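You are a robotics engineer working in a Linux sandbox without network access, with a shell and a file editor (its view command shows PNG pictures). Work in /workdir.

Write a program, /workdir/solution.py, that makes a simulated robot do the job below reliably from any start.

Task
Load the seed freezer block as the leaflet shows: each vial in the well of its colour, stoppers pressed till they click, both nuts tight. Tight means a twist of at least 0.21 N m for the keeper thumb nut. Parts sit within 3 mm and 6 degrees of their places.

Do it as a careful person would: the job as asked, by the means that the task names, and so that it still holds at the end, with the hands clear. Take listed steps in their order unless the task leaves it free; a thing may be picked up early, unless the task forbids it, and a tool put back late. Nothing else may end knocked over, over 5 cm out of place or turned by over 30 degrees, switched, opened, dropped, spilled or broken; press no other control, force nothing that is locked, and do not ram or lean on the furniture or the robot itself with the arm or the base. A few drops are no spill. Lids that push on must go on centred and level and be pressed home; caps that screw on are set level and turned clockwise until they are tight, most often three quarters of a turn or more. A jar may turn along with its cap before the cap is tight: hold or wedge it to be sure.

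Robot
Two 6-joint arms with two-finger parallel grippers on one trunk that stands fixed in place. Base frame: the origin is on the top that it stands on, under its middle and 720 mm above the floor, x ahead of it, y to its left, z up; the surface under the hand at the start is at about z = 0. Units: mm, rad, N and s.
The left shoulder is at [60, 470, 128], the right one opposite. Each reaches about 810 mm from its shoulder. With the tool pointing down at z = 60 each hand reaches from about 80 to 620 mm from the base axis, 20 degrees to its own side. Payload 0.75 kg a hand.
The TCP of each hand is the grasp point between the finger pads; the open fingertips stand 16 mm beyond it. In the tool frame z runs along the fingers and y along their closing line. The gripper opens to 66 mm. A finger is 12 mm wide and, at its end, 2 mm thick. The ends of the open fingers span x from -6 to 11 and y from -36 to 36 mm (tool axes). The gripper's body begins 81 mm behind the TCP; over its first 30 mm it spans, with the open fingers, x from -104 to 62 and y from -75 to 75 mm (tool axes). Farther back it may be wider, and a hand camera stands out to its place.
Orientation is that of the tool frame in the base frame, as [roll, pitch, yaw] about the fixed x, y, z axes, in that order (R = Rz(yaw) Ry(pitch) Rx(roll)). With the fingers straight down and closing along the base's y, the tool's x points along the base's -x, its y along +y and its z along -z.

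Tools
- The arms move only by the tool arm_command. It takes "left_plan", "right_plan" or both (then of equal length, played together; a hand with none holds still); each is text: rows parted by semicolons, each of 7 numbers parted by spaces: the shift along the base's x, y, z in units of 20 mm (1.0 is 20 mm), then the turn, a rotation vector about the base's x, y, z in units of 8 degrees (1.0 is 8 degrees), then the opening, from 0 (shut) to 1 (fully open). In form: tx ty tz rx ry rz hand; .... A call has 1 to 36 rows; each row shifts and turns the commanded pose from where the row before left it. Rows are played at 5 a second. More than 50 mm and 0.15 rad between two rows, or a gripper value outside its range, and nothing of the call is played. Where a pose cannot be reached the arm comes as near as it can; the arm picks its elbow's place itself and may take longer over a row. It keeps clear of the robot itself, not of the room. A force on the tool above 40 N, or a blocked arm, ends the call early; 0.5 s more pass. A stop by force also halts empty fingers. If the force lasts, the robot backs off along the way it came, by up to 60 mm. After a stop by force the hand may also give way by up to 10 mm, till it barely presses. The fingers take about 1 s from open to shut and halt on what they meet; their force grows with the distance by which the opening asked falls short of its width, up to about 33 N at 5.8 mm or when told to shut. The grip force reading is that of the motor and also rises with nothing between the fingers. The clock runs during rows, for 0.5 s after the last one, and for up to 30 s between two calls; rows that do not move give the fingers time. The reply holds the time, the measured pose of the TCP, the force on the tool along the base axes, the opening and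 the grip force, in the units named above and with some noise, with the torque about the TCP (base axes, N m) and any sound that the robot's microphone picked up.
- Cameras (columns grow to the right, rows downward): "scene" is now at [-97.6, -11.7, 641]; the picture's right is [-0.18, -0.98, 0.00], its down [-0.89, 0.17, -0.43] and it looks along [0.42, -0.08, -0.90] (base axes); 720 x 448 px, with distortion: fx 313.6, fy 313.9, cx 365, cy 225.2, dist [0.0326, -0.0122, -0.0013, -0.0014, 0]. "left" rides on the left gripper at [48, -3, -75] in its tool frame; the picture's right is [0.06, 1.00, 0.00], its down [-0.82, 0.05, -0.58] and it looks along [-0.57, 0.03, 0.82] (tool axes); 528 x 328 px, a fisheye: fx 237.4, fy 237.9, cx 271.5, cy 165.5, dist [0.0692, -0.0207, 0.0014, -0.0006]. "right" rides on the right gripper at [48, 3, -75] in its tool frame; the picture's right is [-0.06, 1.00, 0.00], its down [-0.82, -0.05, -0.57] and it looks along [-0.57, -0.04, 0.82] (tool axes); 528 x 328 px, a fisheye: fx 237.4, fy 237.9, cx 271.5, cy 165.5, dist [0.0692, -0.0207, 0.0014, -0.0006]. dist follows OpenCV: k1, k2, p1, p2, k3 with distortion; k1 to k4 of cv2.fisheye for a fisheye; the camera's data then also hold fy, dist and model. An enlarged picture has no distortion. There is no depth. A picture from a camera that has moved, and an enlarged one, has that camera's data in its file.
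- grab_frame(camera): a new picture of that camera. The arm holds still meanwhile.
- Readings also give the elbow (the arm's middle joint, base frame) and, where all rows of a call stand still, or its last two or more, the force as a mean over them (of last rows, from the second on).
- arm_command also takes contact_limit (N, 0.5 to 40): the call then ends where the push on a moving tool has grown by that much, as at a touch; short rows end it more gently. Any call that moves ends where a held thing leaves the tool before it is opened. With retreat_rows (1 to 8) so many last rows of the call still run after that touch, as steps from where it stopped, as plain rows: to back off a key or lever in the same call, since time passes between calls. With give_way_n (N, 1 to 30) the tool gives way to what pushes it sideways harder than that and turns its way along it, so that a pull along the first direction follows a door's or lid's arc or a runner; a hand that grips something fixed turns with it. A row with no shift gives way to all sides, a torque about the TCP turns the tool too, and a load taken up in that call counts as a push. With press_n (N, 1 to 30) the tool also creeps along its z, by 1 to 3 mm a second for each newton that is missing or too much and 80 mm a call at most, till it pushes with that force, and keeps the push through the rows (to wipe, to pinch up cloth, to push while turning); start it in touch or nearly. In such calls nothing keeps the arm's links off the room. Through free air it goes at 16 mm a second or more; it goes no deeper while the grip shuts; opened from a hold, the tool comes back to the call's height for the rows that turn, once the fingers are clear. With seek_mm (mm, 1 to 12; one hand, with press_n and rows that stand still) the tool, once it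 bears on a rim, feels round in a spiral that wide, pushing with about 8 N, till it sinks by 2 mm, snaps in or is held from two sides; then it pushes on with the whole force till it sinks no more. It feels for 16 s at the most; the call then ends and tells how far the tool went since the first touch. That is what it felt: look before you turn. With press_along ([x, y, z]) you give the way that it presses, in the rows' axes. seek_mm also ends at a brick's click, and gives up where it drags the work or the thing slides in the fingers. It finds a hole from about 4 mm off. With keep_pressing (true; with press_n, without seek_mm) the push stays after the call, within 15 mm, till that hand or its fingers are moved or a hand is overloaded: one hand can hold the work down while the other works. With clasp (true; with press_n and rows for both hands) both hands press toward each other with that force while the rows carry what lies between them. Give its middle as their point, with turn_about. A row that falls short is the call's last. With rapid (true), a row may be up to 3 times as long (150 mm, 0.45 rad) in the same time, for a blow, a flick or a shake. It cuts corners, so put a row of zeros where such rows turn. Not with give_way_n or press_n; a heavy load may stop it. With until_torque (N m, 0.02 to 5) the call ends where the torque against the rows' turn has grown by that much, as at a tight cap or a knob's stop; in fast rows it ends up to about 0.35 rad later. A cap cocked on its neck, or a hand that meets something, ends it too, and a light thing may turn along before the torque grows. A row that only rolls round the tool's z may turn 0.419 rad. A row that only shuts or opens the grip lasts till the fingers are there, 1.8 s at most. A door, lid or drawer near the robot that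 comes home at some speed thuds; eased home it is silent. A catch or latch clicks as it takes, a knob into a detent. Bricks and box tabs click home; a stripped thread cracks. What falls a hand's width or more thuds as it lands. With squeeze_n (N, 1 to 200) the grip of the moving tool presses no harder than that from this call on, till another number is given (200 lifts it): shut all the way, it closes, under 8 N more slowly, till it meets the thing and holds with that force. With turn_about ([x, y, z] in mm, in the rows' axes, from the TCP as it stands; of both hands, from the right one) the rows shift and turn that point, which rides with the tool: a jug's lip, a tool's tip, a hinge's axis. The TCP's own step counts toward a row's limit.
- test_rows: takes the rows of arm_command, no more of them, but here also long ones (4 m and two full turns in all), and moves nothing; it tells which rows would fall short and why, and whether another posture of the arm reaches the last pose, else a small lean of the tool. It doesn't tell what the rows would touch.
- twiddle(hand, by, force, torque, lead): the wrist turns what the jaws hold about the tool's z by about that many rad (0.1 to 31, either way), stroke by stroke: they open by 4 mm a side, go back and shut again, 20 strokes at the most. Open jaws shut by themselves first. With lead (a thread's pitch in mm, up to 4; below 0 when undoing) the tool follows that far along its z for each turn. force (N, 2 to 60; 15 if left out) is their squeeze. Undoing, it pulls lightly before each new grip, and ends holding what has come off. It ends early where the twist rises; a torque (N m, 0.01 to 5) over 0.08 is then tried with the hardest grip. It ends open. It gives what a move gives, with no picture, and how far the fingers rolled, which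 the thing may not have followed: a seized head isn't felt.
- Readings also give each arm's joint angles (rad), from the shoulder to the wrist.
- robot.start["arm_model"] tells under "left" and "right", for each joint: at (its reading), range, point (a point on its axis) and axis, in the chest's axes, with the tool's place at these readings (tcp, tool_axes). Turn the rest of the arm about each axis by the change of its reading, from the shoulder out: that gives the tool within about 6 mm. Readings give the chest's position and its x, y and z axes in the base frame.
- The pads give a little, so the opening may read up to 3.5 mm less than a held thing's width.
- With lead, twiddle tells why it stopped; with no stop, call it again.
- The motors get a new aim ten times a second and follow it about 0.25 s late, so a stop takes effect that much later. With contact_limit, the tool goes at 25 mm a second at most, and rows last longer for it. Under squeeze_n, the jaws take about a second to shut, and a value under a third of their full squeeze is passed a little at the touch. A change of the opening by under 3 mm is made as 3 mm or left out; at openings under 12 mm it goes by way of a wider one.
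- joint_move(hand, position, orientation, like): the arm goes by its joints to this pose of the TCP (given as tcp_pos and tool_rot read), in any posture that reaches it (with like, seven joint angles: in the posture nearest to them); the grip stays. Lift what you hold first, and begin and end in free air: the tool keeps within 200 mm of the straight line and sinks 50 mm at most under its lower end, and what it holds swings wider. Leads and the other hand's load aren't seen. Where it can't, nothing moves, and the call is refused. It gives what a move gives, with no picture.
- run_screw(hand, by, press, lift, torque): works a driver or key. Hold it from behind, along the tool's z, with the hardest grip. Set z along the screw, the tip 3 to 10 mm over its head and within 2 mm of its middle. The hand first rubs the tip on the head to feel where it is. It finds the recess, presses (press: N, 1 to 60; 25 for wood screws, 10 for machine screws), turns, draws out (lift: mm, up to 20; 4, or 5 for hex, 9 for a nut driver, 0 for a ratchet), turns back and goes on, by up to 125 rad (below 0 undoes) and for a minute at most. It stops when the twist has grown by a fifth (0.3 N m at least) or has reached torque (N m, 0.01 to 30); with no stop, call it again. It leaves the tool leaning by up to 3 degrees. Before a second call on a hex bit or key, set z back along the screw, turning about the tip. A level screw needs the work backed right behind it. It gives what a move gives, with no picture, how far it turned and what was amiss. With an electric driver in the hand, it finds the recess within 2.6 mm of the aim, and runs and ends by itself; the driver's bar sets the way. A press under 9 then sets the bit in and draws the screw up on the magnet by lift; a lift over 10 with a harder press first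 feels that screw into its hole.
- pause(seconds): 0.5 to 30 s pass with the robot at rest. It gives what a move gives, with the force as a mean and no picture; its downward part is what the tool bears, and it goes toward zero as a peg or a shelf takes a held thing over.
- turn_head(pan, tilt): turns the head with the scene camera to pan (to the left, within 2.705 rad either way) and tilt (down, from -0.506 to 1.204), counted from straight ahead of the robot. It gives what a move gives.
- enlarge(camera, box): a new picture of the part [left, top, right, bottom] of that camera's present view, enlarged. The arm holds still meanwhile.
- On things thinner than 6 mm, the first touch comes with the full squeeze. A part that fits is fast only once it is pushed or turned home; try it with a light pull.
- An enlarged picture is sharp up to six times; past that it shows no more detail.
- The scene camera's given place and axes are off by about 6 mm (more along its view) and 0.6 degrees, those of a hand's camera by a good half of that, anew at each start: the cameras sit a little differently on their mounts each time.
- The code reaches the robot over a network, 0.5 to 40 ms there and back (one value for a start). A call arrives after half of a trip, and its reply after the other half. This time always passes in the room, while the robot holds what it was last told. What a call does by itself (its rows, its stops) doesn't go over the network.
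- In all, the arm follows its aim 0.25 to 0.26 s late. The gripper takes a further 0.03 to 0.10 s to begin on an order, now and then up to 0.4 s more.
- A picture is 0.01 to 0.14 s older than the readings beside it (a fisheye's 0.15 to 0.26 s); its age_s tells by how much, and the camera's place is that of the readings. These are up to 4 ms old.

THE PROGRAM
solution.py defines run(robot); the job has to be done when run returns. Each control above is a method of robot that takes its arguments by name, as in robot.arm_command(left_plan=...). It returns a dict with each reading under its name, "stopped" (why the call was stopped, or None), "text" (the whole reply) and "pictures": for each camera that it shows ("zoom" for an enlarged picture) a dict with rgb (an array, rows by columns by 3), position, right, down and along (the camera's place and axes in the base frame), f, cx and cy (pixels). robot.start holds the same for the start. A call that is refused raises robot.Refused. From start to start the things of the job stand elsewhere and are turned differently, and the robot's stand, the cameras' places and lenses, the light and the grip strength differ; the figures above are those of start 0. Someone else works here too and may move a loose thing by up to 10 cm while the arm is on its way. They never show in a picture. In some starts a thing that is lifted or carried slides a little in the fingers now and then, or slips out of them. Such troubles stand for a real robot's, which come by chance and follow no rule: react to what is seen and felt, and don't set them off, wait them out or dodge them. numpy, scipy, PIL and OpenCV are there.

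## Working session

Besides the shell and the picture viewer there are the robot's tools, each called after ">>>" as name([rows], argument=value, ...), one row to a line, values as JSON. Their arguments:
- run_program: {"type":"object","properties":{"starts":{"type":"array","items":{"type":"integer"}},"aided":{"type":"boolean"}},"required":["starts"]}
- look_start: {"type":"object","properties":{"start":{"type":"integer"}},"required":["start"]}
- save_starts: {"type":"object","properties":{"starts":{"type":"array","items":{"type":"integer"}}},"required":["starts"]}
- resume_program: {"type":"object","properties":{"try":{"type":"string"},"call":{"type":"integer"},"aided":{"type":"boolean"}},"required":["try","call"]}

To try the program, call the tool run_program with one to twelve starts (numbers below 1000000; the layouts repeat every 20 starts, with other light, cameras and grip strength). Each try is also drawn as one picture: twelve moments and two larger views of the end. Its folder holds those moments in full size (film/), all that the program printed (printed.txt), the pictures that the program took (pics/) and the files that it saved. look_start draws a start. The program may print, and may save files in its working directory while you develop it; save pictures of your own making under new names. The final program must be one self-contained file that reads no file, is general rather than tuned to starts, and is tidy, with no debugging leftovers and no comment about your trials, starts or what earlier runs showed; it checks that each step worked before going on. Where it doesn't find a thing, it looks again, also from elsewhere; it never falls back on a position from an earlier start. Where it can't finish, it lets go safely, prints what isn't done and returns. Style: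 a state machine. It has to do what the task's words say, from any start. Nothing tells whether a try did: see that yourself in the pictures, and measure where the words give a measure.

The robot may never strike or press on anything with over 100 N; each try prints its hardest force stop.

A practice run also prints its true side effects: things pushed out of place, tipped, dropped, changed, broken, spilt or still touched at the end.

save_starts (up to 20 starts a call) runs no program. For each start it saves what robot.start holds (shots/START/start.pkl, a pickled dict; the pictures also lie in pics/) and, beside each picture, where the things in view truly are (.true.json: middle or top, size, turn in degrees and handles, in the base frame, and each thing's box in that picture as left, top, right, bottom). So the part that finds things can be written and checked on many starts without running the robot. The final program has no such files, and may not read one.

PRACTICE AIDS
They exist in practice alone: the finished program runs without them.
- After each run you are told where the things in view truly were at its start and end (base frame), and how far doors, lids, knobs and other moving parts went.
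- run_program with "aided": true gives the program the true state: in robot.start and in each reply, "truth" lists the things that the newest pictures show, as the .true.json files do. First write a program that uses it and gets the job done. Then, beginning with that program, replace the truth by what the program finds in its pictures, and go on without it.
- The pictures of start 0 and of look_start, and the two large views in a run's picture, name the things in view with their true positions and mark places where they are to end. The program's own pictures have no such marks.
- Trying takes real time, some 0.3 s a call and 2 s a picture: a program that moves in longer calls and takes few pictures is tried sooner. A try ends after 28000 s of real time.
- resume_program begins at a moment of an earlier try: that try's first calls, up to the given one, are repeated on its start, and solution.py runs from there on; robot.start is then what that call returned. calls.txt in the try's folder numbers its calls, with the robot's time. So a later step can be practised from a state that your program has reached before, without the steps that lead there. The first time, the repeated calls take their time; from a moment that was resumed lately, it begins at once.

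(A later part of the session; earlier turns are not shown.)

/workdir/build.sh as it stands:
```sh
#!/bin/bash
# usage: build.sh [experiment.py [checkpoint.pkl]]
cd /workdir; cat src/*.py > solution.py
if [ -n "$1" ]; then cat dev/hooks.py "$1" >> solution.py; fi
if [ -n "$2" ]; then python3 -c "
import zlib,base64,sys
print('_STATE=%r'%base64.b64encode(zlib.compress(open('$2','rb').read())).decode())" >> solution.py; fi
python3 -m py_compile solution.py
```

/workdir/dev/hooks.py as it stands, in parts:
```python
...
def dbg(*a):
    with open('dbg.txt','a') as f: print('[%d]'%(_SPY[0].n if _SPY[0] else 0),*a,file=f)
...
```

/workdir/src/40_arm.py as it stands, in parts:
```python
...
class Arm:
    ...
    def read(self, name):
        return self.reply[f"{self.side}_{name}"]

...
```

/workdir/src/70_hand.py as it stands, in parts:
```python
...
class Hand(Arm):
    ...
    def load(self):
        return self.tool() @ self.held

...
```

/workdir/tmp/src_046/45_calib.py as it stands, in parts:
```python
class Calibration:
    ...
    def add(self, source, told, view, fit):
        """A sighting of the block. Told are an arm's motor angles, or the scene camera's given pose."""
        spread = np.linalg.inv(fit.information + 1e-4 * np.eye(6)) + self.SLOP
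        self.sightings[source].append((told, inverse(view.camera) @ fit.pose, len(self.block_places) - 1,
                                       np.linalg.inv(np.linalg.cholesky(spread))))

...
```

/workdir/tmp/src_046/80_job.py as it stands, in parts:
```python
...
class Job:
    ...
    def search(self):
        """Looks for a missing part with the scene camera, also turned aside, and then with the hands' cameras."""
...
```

View /workdir/runs/047_start4/film.png

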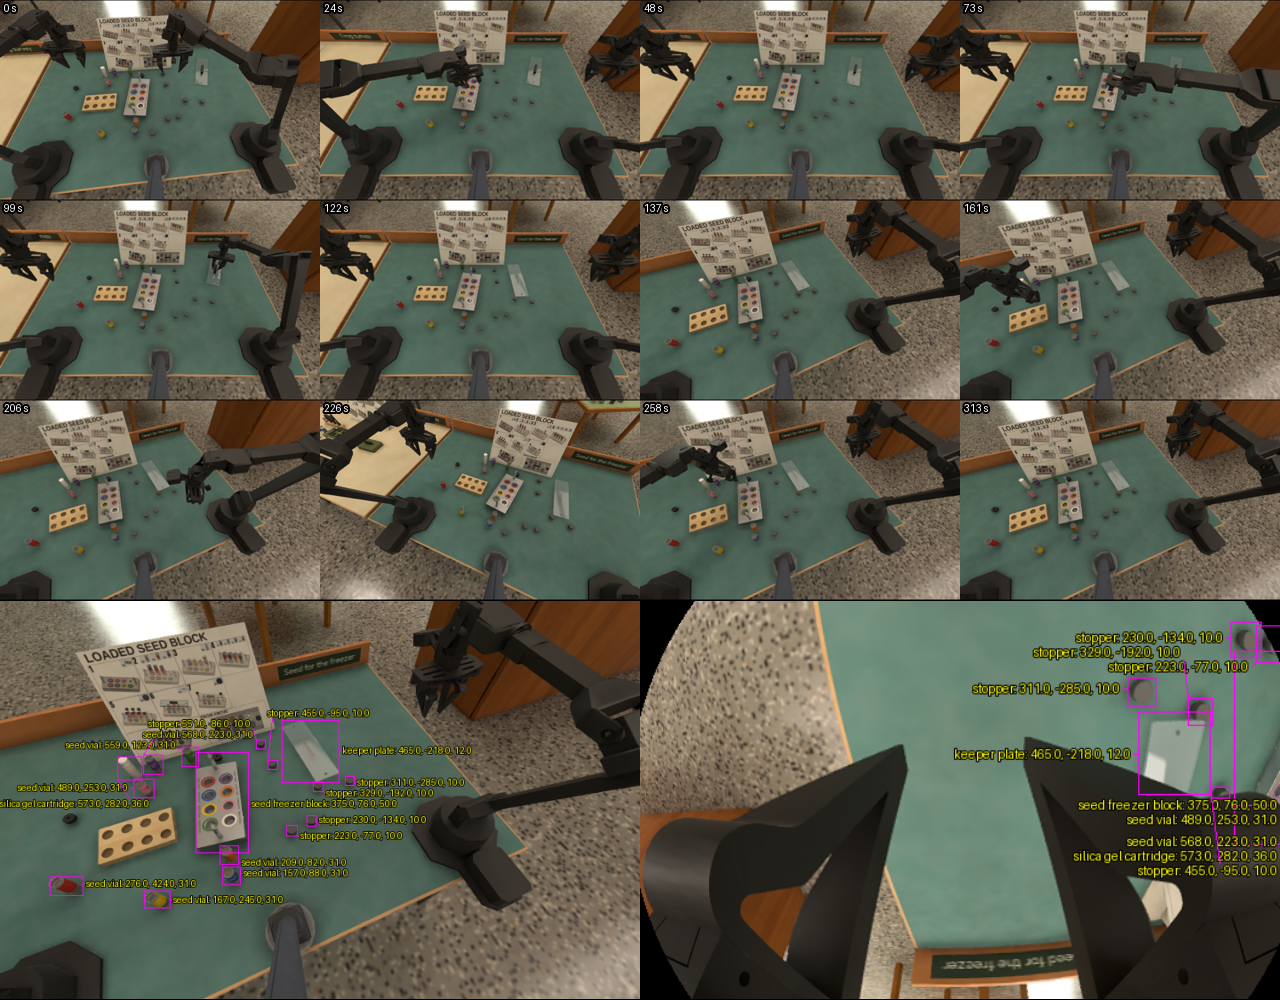

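```bash
cd /workdir && python3 - <<'EOF'
import pickle,numpy as np,re
for s in (5,11,0,7,9,1,6,8,4):
    L=pickle.load(open('runs/047_start%d/calls.pkl'%s,'rb'))
    n0=int(re.search(r'\[(\d+)\] DROP',open('runs/047_start%d/dbg.txt'%s).read())[1])
    seen=set()
    for n,name,k,r in L:
        if n0<n<n0+30:
            if r.get('heard'): seen.add(('heard',r['heard']))
            for t in r.get('truth') or []:
                if t.get('tilt',0)>3 : seen.add((t['name'],tuple(np.round(t['centre'])),t['tilt']))
    print(s,seen)
EOF
grep -A12 DROP runs/047_start11/dbg.txt | cut -c1-180; grep -m1 -B2 -A8 "TROUBLE" runs/047_start2/dbg.txt | cut -c1-150; ls runs/047_start11 runs/047_start5| grep v_ | tr '\n' ' '
```

```text
5 {('heard', 'thud')}
11 {('heard', 'thud'), ('stopper', (np.float64(469.0), np.float64(25.0), np.float64(10.0)), 180)}
0 {('heard', 'thud')}
7 {('heard', 'thud')}
9 {('heard', 'thud')}
1 {('heard', 'thud'), ('seed vial', (np.float64(14.0), np.float64(245.0), np.float64(12.0)), 90), ('seed vial', (np.float64(169.0), np.float64(201.0), np.float64(13.0)), 90), ('seed vial', (np.float64(45.0), np.float64(236.0), np.float64(12.0)), 90)}
6 {('heard', 'thud'), ('seed vial', (np.float64(469.0), np.float64(11.0), np.float64(13.0)), 88), ('seed vial', (np.float64(475.0), np.float64(16.0), np.float64(12.0)), 90)}
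8 {('heard', 'thud'), ('seed vial', (np.float64(529.0), np.float64(154.0), np.float64(12.0)), 90), ('seed vial', (np.float64(477.0), np.float64(163.0), np.float64(12.0)), 90)}
4 {('heard', 'thud'), ('keeper plate', (np.float64(466.0), np.float64(-218.0), np.float64(12.0)), 179), ('keeper plate', (np.float64(465.0), np.float64(-218.0), np.float64(12.0)), 178)}
[91] DROP at [495.29 -87.82 125.54]
[94] TROUBLE the stopper has slipped out of the fingers
[94] == recover the purple vial's stopper t=153 cpu 16 real 175
[107]   scan 16 -> 17 stopper[459.  27.] NEW e10 
[107] == choose the purple vial's stopper t=161 cpu 18 real 191
[107]   plan right 3.7 tilt 0.52 [519.6  -16.75   9.55] 
[107] == approach the purple vial's stopper t=161 cpu 20 real 193
[109]   scan 17 -> 17 stopper[464.  23.] d6 e5 
[109] == grasp the purple vial's stopper t=171 cpu 20 real 200
[111]   find stopper off [ 0.76 -1.89  0.9  -0.  ] at [520.45 -17.48   0.93] 0.89 146 truth [469.  25.  10.] 180 
[112]   settled [-0.64  0.46  0.66] q [ 0.73  1.03  0.85  0.2   0.76 -0.48]
[113]   find stopper off [ 0.17 -0.43 -0.07  0.  ] at [520.63 -17.91   0.87] 0.93 148 truth [469.  25.  10.] 180 
[116]   load stopper chg [-0.68 -0.11  0.53  0.39  0.78] grip pt [ 2.24 -0.2   7.03] lean 1.7 z 116.0 0.94 149 w 23.1
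[48]   scan 0 -> 18 {'plate': 1, 'vial': 7, 'cartridge': 1, 'stopper': 7, 'nut': 2} 
[48] == choose the keeper plate t=86 cpu 12 real 101
[48] TROUBLE neither hand can move the plate
[48] == recover the keeper plate t=86 cpu 14 real 106
[59]   scan 18 -> 18  
[59] == choose the keeper plate t=92 cpu 17 real 123
[59] TROUBLE neither hand can move the plate
[59] == recover the keeper plate t=92 cpu 19 real 128
[70]   scan 18 -> 18  
[70] == choose the keeper plate t=98 cpu 22 real 149
[70] TROUBLE neither hand can move the plate
v_0013_scan.pkl v_0015_block.pkl v_0017_block.pkl v_0019_block.pkl v_0021_block.pkl v_0023_block.pkl v_0025_block.pkl v_0027_block.pkl v_0029_block.pkl v_0034_block.pkl v_0036_block.pkl v_0038_block.pkl v_0040_block.pkl v_0042_block.pkl v_0044_block.pkl v_0046_block.pkl v_0048_block.pkl v_0049_scan.pkl v_0051_scan.pkl v_0053_find.pkl v_0055_find.pkl v_0058_load.pkl v_0060_load.pkl v_0062_block.pkl v_0063_load.pkl v_0075_load.pkl v_0078_find.pkl v_0082_scan.pkl v_0084_find.pkl v_0087_find.pkl v_0090_load.pkl v_0107_scan.pkl v_0109_scan.pkl v_0111_find.pkl v_0113_find.pkl v_0116_load.pkl v_0119_load.pkl v_0121_block.pkl v_0122_load.pkl v_0132_load.pkl v_0136_find.pkl v_0013_scan.pkl v_0015_block.pkl v_0017_block.pkl v_0019_block.pkl v_0021_block.pkl v_0023_block.pkl v_0025_block.pkl v_0027_block.pkl v_0029_block.pkl v_0034_block.pkl v_0036_block.pkl v_0038_block.pkl v_0040_block.pkl v_0042_block.pkl v_0044_block.pkl v_0046_block.pkl v_0048_block.pkl v_0049_scan.pkl v_0051_scan.pkl v_0053_find.pkl v_0057_find.pkl v_0060_load.pkl v_0062_load.pkl v_0064_block.pkl v_0065_load.pkl v_0072_load.pkl v_0075_find.pkl v_0078_scan.pkl v_0080_find.pkl v_0085_find.pkl v_0088_load.pkl v_0105_scan.pkl v_0107_scan.pkl v_0109_find.pkl v_0110_find.pkl v_0112_find.pkl v_0115_load.pkl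 v_0117_load.pkl v_0119_block.pkl v_0120_load.pkl v_0131_load.pkl v_0134_find.pkl v_0136_find.pkl v_0141_find.pkl v_0149_load.pkl v_0159_load.pkl v_0173_scan.pkl v_0175_load.pkl v_0182_scan.pkl v_0184_find.pkl v_0186_find.pkl v_0189_load.pkl v_0191_load.pkl v_0193_block.pkl v_0194_load.pkl v_0201_load.pkl v_0207_find.pkl 
```

```bash
cd /workdir; ./build.sh && wc -l solution.py && awk 'length>120 {print FILENAME": "FNR": "length}' solution.py; grep -n "open(\|pickle\|dbg\|truth\|TODO\|print(" solution.py; cat > dev/unused.py <<'EOF'
import ast,re,collections
s=open('/workdir/solution.py').read(); t=ast.parse(s)
names=collections.Counter(re.findall(r'[A-Za-z_]\w*',s))
for n in ast.walk(t):
    if isinstance(n,(ast.FunctionDef,ast.ClassDef)) and names[n.name]<2: print('unused def',n.name)
    if isinstance(n,ast.Name) and isinstance(n.ctx,ast.Store) and names[n.id]<2: print('unused name',n.id)
    if isinstance(n,ast.alias) and names[n.asname or n.name]<2: print('unused import',n.name)
    if isinstance(n,ast.FunctionDef):
        used={x.id for x in ast.walk(n) if isinstance(x,ast.Name) and isinstance(x.ctx,ast.Load)}
        for a in n.args.args:
            if a.arg not in used and a.arg!='self': print('unused arg',n.name,a.arg)
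        for x in ast.walk(n):
            if isinstance(x,ast.Name) and isinstance(x.ctx,ast.Store) and x.id not in used and x.id!='_': print('unused local',n.name,x.id)
EOF
python3 dev/unused.py; grep -n "#" solution.py | grep -v "# ---" | cut -c1-150; md5sum solution.py
```

```text
2168 solution.py
1797:                print(f"While fitting {self.step.words}: {trouble}")
2159:        print("Not done:", ", ".join(step.words for step in self.steps))
2164:        print("The block is loaded.")
unused arg rings_outline eye
unused arg leaflet_outline eye
26:# In the order of the leaflet; the white well takes the cartridge.
46:# Round parts as stacks of cylinders: (radius, lower end, upper end).
51:CAPS = ("stopper", "nut")       # which look alike from afar
60:    place: tuple        # in the block's axes
61:    height: float       # of the part's underside when it has been set in
62:    entry: float        # the height at which it begins to go in
88:# Colours as the logarithms of red and of blue against green, in a light that gives the table this colour.
399:#
400:# An outline is an array of edge points, one a row: place (3), direction along the edge (3)
401:# and the colour step to expect across it (3, all zero where any step will do). The step is
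402:# counted from the right of the edge's direction to its left, as the camera sees it.
565:    information: np.ndarray     # of a small pose in the body's axes, from the picture alone
566:    share: float = 0.0          # of the edge points in sight, those that were found
568:    merit: float = 0.0          # grows with the number of edges, their clearness and their nearness to the outline
673:# Cuts through a finger, in the tool's axes: z, least x, greatest x, thickness.
676:# The joints are springs with dry friction, which grows with the weight that they bear.
677:STIFFNESS = np.array([150.0, 140.0, 215.0, 40.0, 90.0, 18.0])    # N m / rad
678:FRICTION = np.array([0.38, 1.2, 1.3, 0.085, 0.33, 0.04])          # N m
680:UNDERRATED = np.array([0.0, 0.08, 0.0, 0.0, 0.0, 0.0])           # of the weight, what shows in the readings
681:SAG = np.array([0.0, 0.0028, 0.0016, 0.0, 0.0, 0.0])             # rad / N m of weight
693:    # Calibration: joint offsets (6), give of the joints under their load (6), camera mount (6).
709:    # readings
727:    # calibration
748:    # pictures
757:    # motion
860:        self.block_places = []      # x, y and yaw; one more whenever the block turns out to have moved
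980:    colour: str = None      # of a vial's label
999:        self.table = None       # a map of its top
1000:        self.places = {}        # the poses of the block, the rack and the leaflet
1002:        self.seated = []        # their poses are in the block's axes
1003:        self.bad_poses = []     # of a tool, from which the present step has failed
1162:    # the things that stay
1199:    # the loose parts
1273:    height: float       # of the part's point that comes between the pads
1274:    depth: float        # of that point beyond the TCP
1275:    width: float        # what the fingers read when they hold the part
1284:CARRY_HEIGHT = 125.0    # of a part's underside
1332:    tips = [carry(solid.pose, solid.core * UP) for solid in solids if 0 < solid.corner < 7]     # of thin things
1336:    barred = cylinder(flat_pose(*arm.kin.shoulder[:2]), 117, 24, 92)      # the robot keeps its fingers out of this
1571:        self.part = None        # what it holds
1572:        self.held = None        # the pose of that in the tool's axes
1573:        self.block = None       # the block's pose as this hand saw it last
1591:    # motion
1618:    # holding
1676:    # sight
1753:# Where to try next, around the aim, when a part doesn't go in: x, y and the plate's turn.
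1756:ENTERING = ((2.5, 0.5), (4.0, 1.5), (4.5, 3.5), (7.0, 4.0))     # how deep a part is aimed, and the push on it
1759:ENOUGH_TWIST = 0.31     # N m as the wrist's motor reads it: what is asked, the joint's friction and a margin
1761:MOST_TROUBLES = 10      # in one step
1775:        self.picture = None     # the first survey
1779:        self.goal = None        # the tool pose that is being made for
1784:        self.looks_due = 0      # at the seat, while the part may have been left there
1787:        self.firm = False       # whether the stopper is home, or the nut is tight
1817:    # getting to know the table
1897:    # taking a part
1978:    # putting it in its place
2126:    # troubles and ends
436c4abe7542b1d231ac4d0b83f7f1da  solution.py
```

>>> run_program(starts=[125,126,127,128,129,130,131,132,133,134,135,136])

```text
start 125: the program ran to its end; ended at 1227 s after 762 calls; force stops 0; side effects: none; picture: runs/048_start125/film.png
truly, at the start (base frame, mm): seed freezer block middle [381.0, -54.0, 50.0], turned -92.0 degrees; seed vial middle [515.0, 339.0, 31.0], turned 88.0 degrees; seed vial middle [448.0, 225.0, 31.0], turned -46.0 degrees; seed vial middle [281.0, -65.0, 31.0], turned 121.0 degrees; seed vial middle [247.0, 19.0, 31.0], turned -123.0 degrees; seed vial middle [564.0, 128.0, 31.0], turned -171.0 degrees; seed vial middle [568.0, -10.0, 31.0], turned -26.0 degrees; seed vial middle [167.0, 261.0, 31.0], turned 55.0 degrees; silica gel cartridge middle [518.0, 39.0, 36.0], turned -23.0 degrees; keeper plate middle [500.0, -442.0, 12.0], turned -109.0 degrees; stopper middle [225.0, -33.0, 10.0], turned -38.0 degrees; stopper middle [326.0, -224.0, 10.0], turned -69.0 degrees; stopper middle [79.0,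 -125.0, 10.0], turned 68.0 degrees; stopper middle [502.0, -8.0, 10.0], turned 98.0 degrees; stopper middle [245.0, -203.0, 10.0], turned 103.0 degrees; stopper middle [340.0, -271.0, 10.0], turned 172.0 degrees
truly, at the end (base frame, mm): seed freezer block middle [380.0, -55.0, 50.0], turned -92.0 degrees; seed vial middle [358.0, 16.0, 41.0], turned 106.0 degrees; seed vial middle [357.0, -31.0, 41.0], turned -79.0 degrees; seed vial middle [356.0, -77.0, 41.0], turned 103.0 degrees; seed vial middle [354.0, -123.0, 41.0], turned 128.0 degrees; seed vial middle [407.0, 13.0, 41.0], turned 105.0 degrees; seed vial middle [405.0, -32.0, 41.0], turned -21.0 degrees; seed vial middle [404.0, -78.0, 41.0], turned 29.0 degrees; silica gel cartridge middle [403.0, -124.0, 47.0], turned -10.0 degrees; keeper plate middle [380.0, -55.0, 96.0], turned -92.0 degrees; stopper middle [405.0, -32.0, 74.0], turned -56.0 degrees; stopper middle [404.0, -78.0, 74.0], turned -64.0 degrees; stopper middle [356.0, -77.0, 74.0], turned 34.0 degrees; stopper middle [354.0, -123.0, 74.0], turned 51.0 degrees; stopper middle [358.0, 16.0, 74.0], turned 100.0 degrees; stopper middle [357.0, -31.0, 74.0], turned -168.0 degrees
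The block is loaded.

start 126: the program ran to its end; ended at 1270 s after 832 calls; force stops 0; side effects: none; picture: runs/048_start126/film.png
truly, at the start (base frame, mm): seed freezer block middle [383.0, -37.0, 50.0], turned -90.0 degrees; seed vial middle [262.0, 387.0, 31.0], turned 149.0 degrees; seed vial middle [212.0, 256.0, 31.0], turned 156.0 degrees; seed vial middle [475.0, 200.0, 31.0], turned -130.0 degrees; seed vial middle [285.0, -70.0, 31.0], turned -47.0 degrees; seed vial middle [486.0, 44.0, 31.0], turned -146.0 degrees; seed vial middle [551.0, -66.0, 31.0], turned -95.0 degrees; seed vial middle [509.0, 309.0, 31.0], turned -15.0 degrees; silica gel cartridge middle [546.0, 29.0, 36.0], turned 23.0 degrees; keeper plate middle [433.0, -448.0, 12.0], turned 113.0 degrees; stopper middle [201.0, 81.0, 10.0], turned 136.0 degrees; stopper middle [514.0, -249.0, 10.0], turned -73.0 degrees; stopper middle [370.0, -262.0, 10.0], turned -52.0 degrees; stopper middle [548.0, -156.0, 10.0], turned -67.0 degrees; stopper middle [551.0, -18.0, 10.0], turned 96.0 degrees; stopper middle [497.0, -17.0, 10.0], turned 146.0 degrees
truly, at the end (base frame, mm): seed freezer block middle [381.0, -37.0, 50.0], turned -90.0 degrees; seed vial middle [358.0, 32.0, 41.0], turned 178.0 degrees; seed vial middle [358.0, -13.0, 41.0], turned 152.0 degrees; seed vial middle [357.0, -59.0, 41.0], turned -176.0 degrees; seed vial middle [357.0, -106.0, 41.0], turned 24.0 degrees; seed vial middle [406.0, 32.0, 41.0], turned -134.0 degrees; seed vial middle [406.0, -14.0, 41.0], turned -79.0 degrees; seed vial middle [405.0, -59.0, 41.0], turned -67.0 degrees; silica gel cartridge middle [405.0, -106.0, 46.0], turned 8.0 degrees; keeper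 plate middle [382.0, -38.0, 96.0], turned 90.0 degrees; stopper middle [358.0, 32.0, 74.0], turned 151.0 degrees; stopper middle [358.0, -13.0, 74.0], turned -44.0 degrees; stopper middle [405.0, -59.0, 74.0], turned -35.0 degrees; stopper middle [406.0, -14.0, 74.0], turned -44.0 degrees; stopper middle [406.0, 32.0, 74.0], turned 114.0 degrees; stopper middle [357.0, -106.0, 74.0], turned 95.0 degrees
While fitting the pink vial's stopper: the stopper isn't where it was
The block is loaded.

start 127: the program ran to its end; ended at 1347 s after 838 calls; force stops 0; side effects: none; picture: runs/048_start127/film.png
truly, at the start (base frame, mm): seed freezer block middle [430.0, -28.0, 50.0], turned -62.0 degrees; seed vial middle [180.0, 300.0, 31.0], turned -165.0 degrees; seed vial middle [451.0, 238.0, 31.0], turned 106.0 degrees; seed vial middle [272.0, 374.0, 31.0], turned 139.0 degrees; seed vial middle [270.0, 151.0, 31.0], turned -84.0 degrees; seed vial middle [154.0, 57.0, 31.0], turned -11.0 degrees; seed vial middle [258.0, 36.0, 31.0], turned 130.0 degrees; seed vial middle [274.0, -70.0, 31.0], turned 15.0 degrees; silica gel cartridge middle [178.0, 239.0, 36.0], turned -30.0 degrees; keeper plate middle [584.0, -383.0, 12.0], turned 31.0 degrees; stopper middle [161.0, -155.0, 10.0], turned 98.0 degrees; stopper middle [255.0, -241.0, 10.0], turned 68.0 degrees; stopper middle [279.0, -121.0, 10.0], turned 59.0 degrees; stopper middle [211.0, -109.0, 10.0], turned 92.0 degrees; stopper middle [234.0, -290.0, 10.0], turned 7.0 degrees; stopper middle [355.0, -310.0, 10.0], turned 141.0 degrees
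truly, at the end (base frame, mm): seed freezer block middle [429.0, -29.0, 50.0], turned -63.0 degrees; seed vial middle [375.0, 22.0, 41.0], turned 132.0 degrees; seed vial middle [397.0, -19.0, 41.0], turned 104.0 degrees; seed vial middle [418.0, -60.0, 41.0], turned -23.0 degrees; seed vial middle [439.0, -101.0, 41.0], turned -100.0 degrees; seed vial middle [418.0, 44.0, 41.0], turned 8.0 degrees; seed vial middle [440.0, 3.0, 41.0], turned 125.0 degrees; seed vial middle [461.0, -38.0, 41.0], turned 16.0 degrees; silica gel cartridge middle [482.0, -80.0, 46.0], turned -54.0 degrees; keeper plate middle [430.0, -29.0, 96.0], turned 117.0 degrees; stopper middle [439.0, -101.0, 74.0], turned 79.0 degrees; stopper middle [375.0, 22.0, 74.0], turned 79.0 degrees; stopper middle [440.0, 3.0, 74.0], turned 47.0 degrees; stopper middle [418.0, 44.0, 74.0], turned 112.0 degrees; stopper middle [397.0, -19.0, 74.0], turned 10.0 degrees; stopper middle [461.0, -38.0, 74.0], turned 144.0 degrees
The block is loaded.

start 128: the program ran to its end; ended at 1232 s after 780 calls; force stops 0; side effects: none; picture: runs/048_start128/film.png
truly, at the start (base frame, mm): seed freezer block middle [189.0, -10.0, 50.0], turned 114.0 degrees; seed vial middle [554.0, 127.0, 31.0], turned -8.0 degrees; seed vial middle [343.0, 48.0, 31.0], turned -82.0 degrees; seed vial middle [533.0, 56.0, 31.0], turned -76.0 degrees; seed vial middle [348.0, 96.0, 31.0], turned -158.0 degrees; seed vial middle [462.0, 370.0, 31.0], turned -63.0 degrees; seed vial middle [464.0, 310.0, 31.0], turned -163.0 degrees; seed vial middle [520.0, 222.0, 31.0], turned 156.0 degrees; silica gel cartridge middle [398.0, 346.0, 36.0], turned -11.0 degrees; keeper plate middle [526.0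, -153.0, 12.0], turned 98.0 degrees; stopper middle [392.0, -103.0, 10.0], turned 140.0 degrees; stopper middle [233.0, -264.0, 10.0], turned -68.0 degrees; stopper middle [428.0, -429.0, 10.0], turned -35.0 degrees; stopper middle [380.0, -284.0, 10.0], turned -92.0 degrees; stopper middle [514.0, -365.0, 10.0], turned -129.0 degrees; stopper middle [137.0, -209.0, 10.0], turned -85.0 degrees
truly, at the end (base frame, mm): seed freezer block middle [189.0, -10.0, 50.0], turned 114.0 degrees; seed vial middle [239.0, -64.0, 41.0], turned -71.0 degrees; seed vial middle [220.0, -22.0, 41.0], turned -104.0 degrees; seed vial middle [202.0, 21.0, 41.0], turned -129.0 degrees; seed vial middle [183.0, 63.0, 41.0], turned -83.0 degrees; seed vial middle [195.0, -83.0, 41.0], turned -131.0 degrees; seed vial middle [176.0, -41.0, 41.0], turned 138.0 degrees; seed vial middle [158.0, 2.0, 41.0], turned 104.0 degrees; silica gel cartridge middle [139.0, 43.0, 46.0], turned -70.0 degrees; keeper plate middle [190.0, -11.0, 96.0], turned 114.0 degrees; stopper middle [176.0, -41.0, 74.0], turned 172.0 degrees; stopper middle [195.0, -83.0, 74.0], turned -44.0 degrees; stopper middle [202.0, 21.0, 74.0], turned 33.0 degrees; stopper middle [158.0, 2.0, 74.0], turned -45.0 degrees; stopper middle [220.0, -22.0, 74.0], turned -69.0 degrees; stopper middle [183.0, 63.0, 74.0], turned -84.0 degrees
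The block is loaded.

start 129: the program ran to its end; ended at 1235 s after 773 calls; force stops 0; side effects: none; picture: runs/048_start129/film.png
truly, at the start (base frame, mm): seed freezer block middle [370.0, 89.0, 50.0], turned -81.0 degrees; seed vial middle [274.0, 285.0, 31.0], turned -155.0 degrees; seed vial middle [128.0, 275.0, 31.0], turned -124.0 degrees; seed vial middle [509.0, 492.0, 31.0], turned 139.0 degrees; seed vial middle [580.0, 357.0, 31.0], turned 108.0 degrees; seed vial middle [162.0, 105.0, 31.0], turned -98.0 degrees; seed vial middle [519.0, 80.0, 31.0], turned 35.0 degrees; seed vial middle [350.0, 513.0, 31.0], turned -155.0 degrees; silica gel cartridge middle [442.0, 404.0, 36.0], turned -82.0 degrees; keeper plate middle [489.0, -256.0, 12.0], turned -47.0 degrees; stopper middle [518.0, -16.0, 10.0], turned -89.0 degrees; stopper middle [193.0, -163.0, 10.0], turned 22.0 degrees; stopper middle [307.0, -92.0, 10.0], turned -42.0 degrees; stopper middle [253.0, 34.0, 10.0], turned -46.0 degrees; stopper middle [242.0, 156.0, 10.0], turned 144.0 degrees; stopper middle [538.0, -79.0, 10.0], turned -109.0 degrees
truly, at the end (base frame, mm): seed freezer block middle [366.0, 88.0, 50.0], turned -83.0 degrees; seed vial middle [334.0, 153.0, 41.0], turned -80.0 degrees; seed vial middle [339.0, 108.0, 41.0], turned -169.0 degrees; seed vial middle [345.0, 62.0, 41.0], turned 168.0 degrees; seed vial middle [351.0, 16.0, 41.0], turned 54.0 degrees; seed vial middle [382.0, 159.0, 41.0], turned -68.0 degrees; seed vial middle [387.0, 113.0, 41.0], turned -26.0 degrees; seed vial middle [393.0, 68.0, 41.0], turned 153.0 degrees; silica gel cartridge middle [398.0, 22.0, 46.0], turned -105.0 degrees; keeper plate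 middle [365.0, 87.0, 96.0], turned -83.0 degrees; stopper middle [351.0, 16.0, 74.0], turned -81.0 degrees; stopper middle [345.0, 62.0, 74.0], turned 156.0 degrees; stopper middle [334.0, 153.0, 74.0], turned -29.0 degrees; stopper middle [382.0, 159.0, 74.0], turned -25.0 degrees; stopper middle [387.0, 113.0, 74.0], turned 158.0 degrees; stopper middle [339.0, 108.0, 74.0], turned -87.0 degrees
The block is loaded.

start 130: the program ran to its end; ended at 1266 s after 802 calls; force stops 0; side effects: none; picture: runs/048_start130/film.png
truly, at the start (base frame, mm): seed freezer block middle [407.0, -38.0, 50.0], turned 92.0 degrees; seed vial middle [91.0, 269.0, 31.0], turned 168.0 degrees; seed vial middle [57.0, 147.0, 31.0], turned 114.0 degrees; seed vial middle [402.0, 135.0, 31.0], turned -46.0 degrees; seed vial middle [201.0, -96.0, 31.0], turned -33.0 degrees; seed vial middle [414.0, 273.0, 31.0], turned 60.0 degrees; seed vial middle [139.0, 63.0, 31.0], turned 17.0 degrees; seed vial middle [107.0, 12.0, 31.0], turned 147.0 degrees; silica gel cartridge middle [127.0, 114.0, 36.0], turned 46.0 degrees; keeper plate middle [437.0, -450.0, 12.0], turned 97.0 degrees; stopper middle [43.0, -346.0, 10.0], turned 3.0 degrees; stopper middle [283.0, -171.0, 10.0], turned 82.0 degrees; stopper middle [126.0, -196.0, 10.0], turned 82.0 degrees; stopper middle [28.0, -123.0, 10.0], turned -13.0 degrees; stopper middle [333.0, -356.0, 10.0], turned -59.0 degrees; stopper middle [171.0, -189.0, 10.0], turned -11.0 degrees
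truly, at the end (base frame, mm): seed freezer block middle [406.0, -37.0, 50.0], turned 93.0 degrees; seed vial middle [434.0, -104.0, 41.0], turned 133.0 degrees; seed vial middle [432.0, -59.0, 41.0], turned 149.0 degrees; seed vial middle [429.0, -13.0, 41.0], turned -30.0 degrees; seed vial middle [427.0, 34.0, 41.0], turned 12.0 degrees; seed vial middle [385.0, -107.0, 41.0], turned 177.0 degrees; seed vial middle [383.0, -61.0, 41.0], turned 5.0 degrees; seed vial middle [381.0, -15.0, 41.0], turned 16.0 degrees; silica gel cartridge middle [379.0, 31.0, 46.0], turned 41.0 degrees; keeper plate middle [405.0, -38.0, 96.0], turned 93.0 degrees; stopper middle [427.0, 34.0, 74.0], turned 168.0 degrees; stopper middle [385.0, -107.0, 74.0], turned 76.0 degrees; stopper middle [432.0, -59.0, 74.0], turned 56.0 degrees; stopper middle [429.0, -13.0, 74.0], turned -63.0 degrees; stopper middle [434.0, -104.0, 74.0], turned -31.0 degrees; stopper middle [381.0, -15.0, 74.0], turned 8.0 degrees
The block is loaded.

start 131: the program ran to its end; ended at 1270 s after 783 calls; force stops 0; side effects: none; picture: runs/048_start131/film.png
truly, at the start (base frame, mm): seed freezer block middle [390.0, -29.0, 50.0], turned -92.0 degrees; seed vial middle [422.0, 156.0, 37.0], turned 53.0 degrees; seed vial middle [398.0, 379.0, 31.0], turned 131.0 degrees; seed vial middle [255.0, 32.0, 31.0], turned 70.0 degrees; seed vial middle [170.0, 305.0, 31.0], turned -37.0 degrees; seed vial middle [504.0, 34.0, 31.0], turned 161.0 degrees; seed vial middle [398.0, 325.0, 31.0], turned -28.0 degrees; seed vial middle [288.0, 156.0, 31.0], turned 100.0 degrees; silica gel cartridge middle [494.0, 83.0, 36.0], turned -127.0 degrees; keeper plate middle [603.0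, -437.0, 12.0], turned 161.0 degrees; stopper middle [352.0, -440.0, 10.0], turned -23.0 degrees; stopper middle [260.0, -402.0, 10.0], turned -115.0 degrees; stopper middle [255.0, -346.0, 10.0], turned -52.0 degrees; stopper middle [516.0, -198.0, 10.0], turned -41.0 degrees; stopper middle [521.0, -135.0, 10.0], turned 45.0 degrees; stopper middle [232.0, -163.0, 10.0], turned -128.0 degrees
truly, at the end (base frame, mm): seed freezer block middle [389.0, -29.0, 50.0], turned -92.0 degrees; seed vial middle [368.0, 41.0, 41.0], turned -51.0 degrees; seed vial middle [366.0, -5.0, 41.0], turned 115.0 degrees; seed vial middle [365.0, -51.0, 41.0], turned 37.0 degrees; seed vial middle [363.0, -97.0, 41.0], turned -50.0 degrees; seed vial middle [416.0, 40.0, 41.0], turned 141.0 degrees; seed vial middle [415.0, -6.0, 41.0], turned 115.0 degrees; seed vial middle [413.0, -52.0, 41.0], turned 68.0 degrees; silica gel cartridge middle [411.0, -99.0, 46.0], turned -114.0 degrees; keeper plate middle [389.0, -29.0, 96.0], turned -92.0 degrees; stopper middle [365.0, -51.0, 74.0], turned 27.0 degrees; stopper middle [366.0, -5.0, 74.0], turned -80.0 degrees; stopper middle [368.0, 41.0, 74.0], turned -24.0 degrees; stopper middle [415.0, -6.0, 74.0], turned -13.0 degrees; stopper middle [416.0, 40.0, 74.0], turned 47.0 degrees; stopper middle [413.0, -52.0, 74.0], turned -139.0 degrees
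The block is loaded.

start 132: the program ran to its end; ended at 1277 s after 809 calls; force stops 0; side effects: none; picture: runs/048_start132/film.png
truly, at the start (base frame, mm): seed freezer block middle [378.0, -23.0, 50.0], turned -96.0 degrees; seed vial middle [459.0, 322.0, 31.0], turned -106.0 degrees; seed vial middle [463.0, 167.0, 31.0], turned 41.0 degrees; seed vial middle [478.0, -124.0, 31.0], turned 83.0 degrees; seed vial middle [169.0, 92.0, 31.0], turned -142.0 degrees; seed vial middle [253.0, -127.0, 31.0], turned -77.0 degrees; seed vial middle [457.0, 224.0, 31.0], turned 146.0 degrees; seed vial middle [253.0, 141.0, 31.0], turned -70.0 degrees; silica gel cartridge middle [384.0, 412.0, 36.0], turned -82.0 degrees; keeper plate middle [521.0, -302.0, 12.0], turned -92.0 degrees; stopper middle [216.0, -376.0, 10.0], turned -9.0 degrees; stopper middle [429.0, -223.0, 10.0], turned 106.0 degrees; stopper middle [146.0, -27.0, 10.0], turned 158.0 degrees; stopper middle [302.0, -301.0, 10.0], turned -102.0 degrees; stopper middle [508.0, -78.0, 10.0], turned 141.0 degrees; stopper middle [185.0, -131.0, 10.0], turned -84.0 degrees
truly, at the end (base frame, mm): seed freezer block middle [377.0, -23.0, 50.0], turned -96.0 degrees; seed vial middle [360.0, 49.0, 41.0], turned -60.0 degrees; seed vial middle [356.0, 3.0, 41.0], turned -24.0 degrees; seed vial middle [351.0, -44.0, 41.0], turned 86.0 degrees; seed vial middle [347.0, -88.0, 41.0], turned -80.0 degrees; seed vial middle [408.0, 44.0, 41.0], turned -84.0 degrees; seed vial middle [404.0, -2.0, 41.0], turned 116.0 degrees; seed vial middle [399.0, -47.0, 41.0], turned -84.0 degrees; silica gel cartridge middle [394.0, -94.0, 46.0], turned 11.0 degrees; keeper plate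 middle [376.0, -23.0, 96.0], turned -96.0 degrees; stopper middle [351.0, -44.0, 74.0], turned 16.0 degrees; stopper middle [404.0, -2.0, 74.0], turned 121.0 degrees; stopper middle [360.0, 49.0, 74.0], turned -180.0 degrees; stopper middle [356.0, 3.0, 74.0], turned -79.0 degrees; stopper middle [347.0, -88.0, 74.0], turned 142.0 degrees; stopper middle [399.0, -47.0, 74.0], turned -105.0 degrees
The block is loaded.

start 133: the program ran to its end; ended at 1267 s after 809 calls; force stops 0; side effects: none; picture: runs/048_start133/film.png
truly, at the start (base frame, mm): seed freezer block middle [312.0, 41.0, 50.0], turned -86.0 degrees; seed vial middle [419.0, 248.0, 31.0], turned 99.0 degrees; seed vial middle [419.0, 97.0, 31.0], turned 37.0 degrees; seed vial middle [320.0, 422.0, 31.0], turned 40.0 degrees; seed vial middle [272.0, 468.0, 31.0], turned 20.0 degrees; seed vial middle [215.0, -205.0, 31.0], turned -83.0 degrees; seed vial middle [501.0, 14.0, 31.0], turned 9.0 degrees; seed vial middle [80.0, 58.0, 31.0], turned 139.0 degrees; silica gel cartridge middle [505.0, 317.0, 36.0], turned 173.0 degrees; keeper plate middle [453.0, -334.0, 12.0], turned 21.0 degrees; stopper middle [294.0, -159.0, 10.0], turned 146.0 degrees; stopper middle [195.0, 102.0, 10.0], turned 112.0 degrees; stopper middle [362.0, -127.0, 10.0], turned 116.0 degrees; stopper middle [145.0, 79.0, 10.0], turned 98.0 degrees; stopper middle [462.0, -143.0, 10.0], turned -81.0 degrees; stopper middle [478.0, -68.0, 10.0], turned 141.0 degrees
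truly, at the end (base frame, mm): seed freezer block middle [312.0, 41.0, 50.0], turned -86.0 degrees; seed vial middle [283.0, 109.0, 41.0], turned -9.0 degrees; seed vial middle [286.0, 62.0, 41.0], turned 75.0 degrees; seed vial middle [289.0, 17.0, 41.0], turned -9.0 degrees; seed vial middle [292.0, -29.0, 41.0], turned -35.0 degrees; seed vial middle [331.0, 110.0, 41.0], turned 62.0 degrees; seed vial middle [334.0, 65.0, 41.0], turned 94.0 degrees; seed vial middle [338.0, 19.0, 41.0], turned 173.0 degrees; silica gel cartridge middle [340.0, -27.0, 46.0], turned 124.0 degrees; keeper plate middle [311.0, 40.0, 96.0], turned 94.0 degrees; stopper middle [286.0, 62.0, 74.0], turned 155.0 degrees; stopper middle [331.0, 110.0, 74.0], turned 130.0 degrees; stopper middle [283.0, 109.0, 74.0], turned 134.0 degrees; stopper middle [334.0, 65.0, 74.0], turned 116.0 degrees; stopper middle [289.0, 17.0, 74.0], turned -54.0 degrees; stopper middle [338.0, 19.0, 74.0], turned 152.0 degrees
While fitting the keeper plate: the right arm was stopped in row 10 (right hand): the held thing left the tool
While fitting the first nut: the nut isn't where it was
The block is loaded.

start 134: the program ran to its end; ended at 1396 s after 938 calls; force stops 0; side effects: none; picture: runs/048_start134/film.png
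truly, at the start (base frame, mm): seed freezer block middle [344.0, 10.0, 50.0], turned -13.0 degrees; seed vial middle [263.0, 152.0, 31.0], turned 139.0 degrees; seed vial middle [113.0, 125.0, 31.0], turned 144.0 degrees; seed vial middle [143.0, 351.0, 31.0], turned -86.0 degrees; seed vial middle [464.0, 304.0, 31.0], turned -54.0 degrees; seed vial middle [176.0, 140.0, 31.0], turned 103.0 degrees; seed vial middle [330.0, 136.0, 31.0], turned -131.0 degrees; seed vial middle [411.0, 382.0, 31.0], turned 18.0 degrees; silica gel cartridge middle [434.0, 132.0, 36.0], turned 70.0 degrees; keeper plate middle [505.0, -231.0, 12.0], turned 82.0 degrees; stopper middle [135.0, -163.0, 10.0], turned -94.0 degrees; stopper middle [272.0, -223.0, 10.0], turned 16.0 degrees; stopper middle [367.0, -257.0, 10.0], turned -134.0 degrees; stopper middle [333.0, -156.0, 10.0], turned 107.0 degrees; stopper middle [159.0, -287.0, 10.0], turned -119.0 degrees; stopper middle [245.0, -318.0, 10.0], turned 115.0 degrees
truly, at the end (base frame, mm): seed freezer block middle [344.0, 7.0, 50.0], turned -15.0 degrees; seed vial middle [272.0, 2.0, 41.0], turned 109.0 degrees; seed vial middle [316.0, -10.0, 41.0], turned -179.0 degrees; seed vial middle [360.0, -22.0, 41.0], turned 133.0 degrees; seed vial middle [405.0, -35.0, 41.0], turned -24.0 degrees; seed vial middle [283.0, 48.0, 41.0], turned 148.0 degrees; seed vial middle [329.0, 36.0, 41.0], turned -139.0 degrees; seed vial middle [373.0, 24.0, 41.0], turned -19.0 degrees; silica gel cartridge middle [417.0, 12.0, 47.0], turned 63.0 degrees; keeper plate middle [343.0, 6.0, 96.0], turned 165.0 degrees; stopper middle [272.0, 2.0, 74.0], turned -102.0 degrees; stopper middle [360.0, -22.0, 74.0], turned 23.0 degrees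; stopper middle [373.0, 24.0, 74.0], turned -102.0 degrees; stopper middle [329.0, 36.0, 74.0], turned 129.0 degrees; stopper middle [405.0, -35.0, 74.0], turned -122.0 degrees; stopper middle [316.0, -10.0, 74.0], turned 137.0 degrees
The block is loaded.

start 135: the program ran to its end; ended at 1438 s after 969 calls; force stops 0; side effects: none; picture: runs/048_start135/film.png
truly, at the start (base frame, mm): seed freezer block middle [375.0, -22.0, 50.0], turned 0.0 degrees; seed vial middle [424.0, 324.0, 31.0], turned 131.0 degrees; seed vial middle [388.0, 142.0, 31.0], turned -123.0 degrees; seed vial middle [477.0, 113.0, 31.0], turned 7.0 degrees; seed vial middle [472.0, 328.0, 31.0], turned -166.0 degrees; seed vial middle [480.0, 68.0, 31.0], turned 1.0 degrees; seed vial middle [309.0, 433.0, 31.0], turned -100.0 degrees; seed vial middle [156.0, 40.0, 31.0], turned 43.0 degrees; silica gel cartridge middle [371.0, 81.0, 36.0], turned 92.0 degrees; keeper plate middle [496.0, -288.0, 12.0], turned 5.0 degrees; stopper middle [123.0, -63.0, 10.0], turned 31.0 degrees; stopper middle [118.0, -113.0, 10.0], turned 174.0 degrees; stopper middle [337.0, -180.0, 10.0], turned 134.0 degrees; stopper middle [305.0, -370.0, 10.0], turned 72.0 degrees; stopper middle [337.0, 129.0, 10.0], turned 61.0 degrees; stopper middle [463.0, -181.0, 10.0], turned 33.0 degrees
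truly, at the end (base frame, mm): seed freezer block middle [375.0, -25.0, 50.0], turned -2.0 degrees; seed vial middle [305.0, -47.0, 41.0], turned 84.0 degrees; seed vial middle [351.0, -48.0, 41.0], turned -177.0 degrees; seed vial middle [397.0, -50.0, 41.0], turned -38.0 degrees; seed vial middle [443.0, -51.0, 41.0], turned 93.0 degrees; seed vial middle [307.0, 0.0, 41.0], turned -31.0 degrees; seed vial middle [352.0, 0.0, 41.0], turned -102.0 degrees; seed vial middle [398.0, -2.0, 41.0], turned -25.0 degrees; silica gel cartridge middle [445.0, -4.0, 46.0], turned 113.0 degrees; keeper plate middle [374.0, -26.0, 96.0], turned -2.0 degrees; stopper middle [443.0, -51.0, 74.0], turned -11.0 degrees; stopper middle [305.0, -47.0, 74.0], turned 157.0 degrees; stopper middle [352.0, 0.0, 74.0], turned 131.0 degrees; stopper middle [397.0, -50.0, 74.0], turned 78.0 degrees; stopper middle [307.0, 0.0, 74.0], turned 53.0 degrees; stopper middle [398.0, -2.0, 74.0], turned 29.0 degrees
The block is loaded.

start 136: the program ran to its end; ended at 1272 s after 776 calls; force stops 0; side effects: none; picture: runs/048_start136/film.png
truly, at the start (base frame, mm): seed freezer block middle [164.0, 9.0, 50.0], turned -91.0 degrees; seed vial middle [342.0, -103.0, 31.0], turned 54.0 degrees; seed vial middle [469.0, 279.0, 31.0], turned -75.0 degrees; seed vial middle [445.0, 343.0, 31.0], turned -32.0 degrees; seed vial middle [437.0, 171.0, 31.0], turned 89.0 degrees; seed vial middle [391.0, 167.0, 31.0], turned 142.0 degrees; seed vial middle [460.0, 122.0, 31.0], turned 129.0 degrees; seed vial middle [393.0, 261.0, 31.0], turned -16.0 degrees; silica gel cartridge middle [437.0, 410.0, 36.0], turned -65.0 degrees; keeper plate middle [455.0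, -320.0, 12.0], turned -90.0 degrees; stopper middle [190.0, -359.0, 10.0], turned 163.0 degrees; stopper middle [296.0, -228.0, 10.0], turned 168.0 degrees; stopper middle [303.0, -273.0, 10.0], turned -180.0 degrees; stopper middle [353.0, -234.0, 10.0], turned 104.0 degrees; stopper middle [243.0, -363.0, 10.0], turned -74.0 degrees; stopper middle [297.0, -402.0, 10.0], turned -93.0 degrees
truly, at the end (base frame, mm): seed freezer block middle [164.0, 8.0, 50.0], turned -91.0 degrees; seed vial middle [141.0, 78.0, 41.0], turned 46.0 degrees; seed vial middle [141.0, 32.0, 41.0], turned 52.0 degrees; seed vial middle [140.0, -14.0, 41.0], turned -146.0 degrees; seed vial middle [140.0, -60.0, 41.0], turned 58.0 degrees; seed vial middle [189.0, 77.0, 41.0], turned 111.0 degrees; seed vial middle [188.0, 31.0, 41.0], turned 98.0 degrees; seed vial middle [188.0, -14.0, 41.0], turned -63.0 degrees; silica gel cartridge middle [187.0, -61.0, 46.0], turned -124.0 degrees; keeper plate middle [164.0, 9.0, 96.0], turned -91.0 degrees; stopper middle [140.0, -14.0, 74.0], turned -152.0 degrees; stopper middle [188.0, 31.0, 74.0], turned -163.0 degrees; stopper middle [188.0, -14.0, 74.0], turned -143.0 degrees; stopper middle [189.0, 77.0, 74.0], turned 142.0 degrees; stopper middle [141.0, 78.0, 74.0], turned -21.0 degrees; stopper middle [141.0, 32.0, 74.0], turned -26.0 degrees
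The block is loaded.
```

```bash
cd /workdir; md5sum solution.py; ls runs/048_start133 runs/048_start133/film; ls runs/048_start133/pics | tail -6; grep -n -B6 -A8 "left the tool" runs/048_start133/calls.txt | cut -c1-220; tail -5 runs/048_start133/calls.txt | cut -c1-250
```

```text
436c4abe7542b1d231ac4d0b83f7f1da  solution.py
runs/048_start133:
calls.txt
film
film.png
pics
printed.txt
solution.py

runs/048_start133/film:
00_0s.png
01_41s.png
02_91s.png
03_156s.png
04_224s.png
05_313s.png
06_429s.png
07_594s.png
08_742s.png
09_918s.png
10_1078s.png
11_1267s.png
839_zoom.json
839_zoom.png
842_zoom.json
842_zoom.png
862_zoom.json
862_zoom.png
805 1258.7 s arm_command
806 1260.2 s arm_command
807 1260.3 s enlarge
808 1261.5 s arm_command
809 1266.7 s arm_command
```

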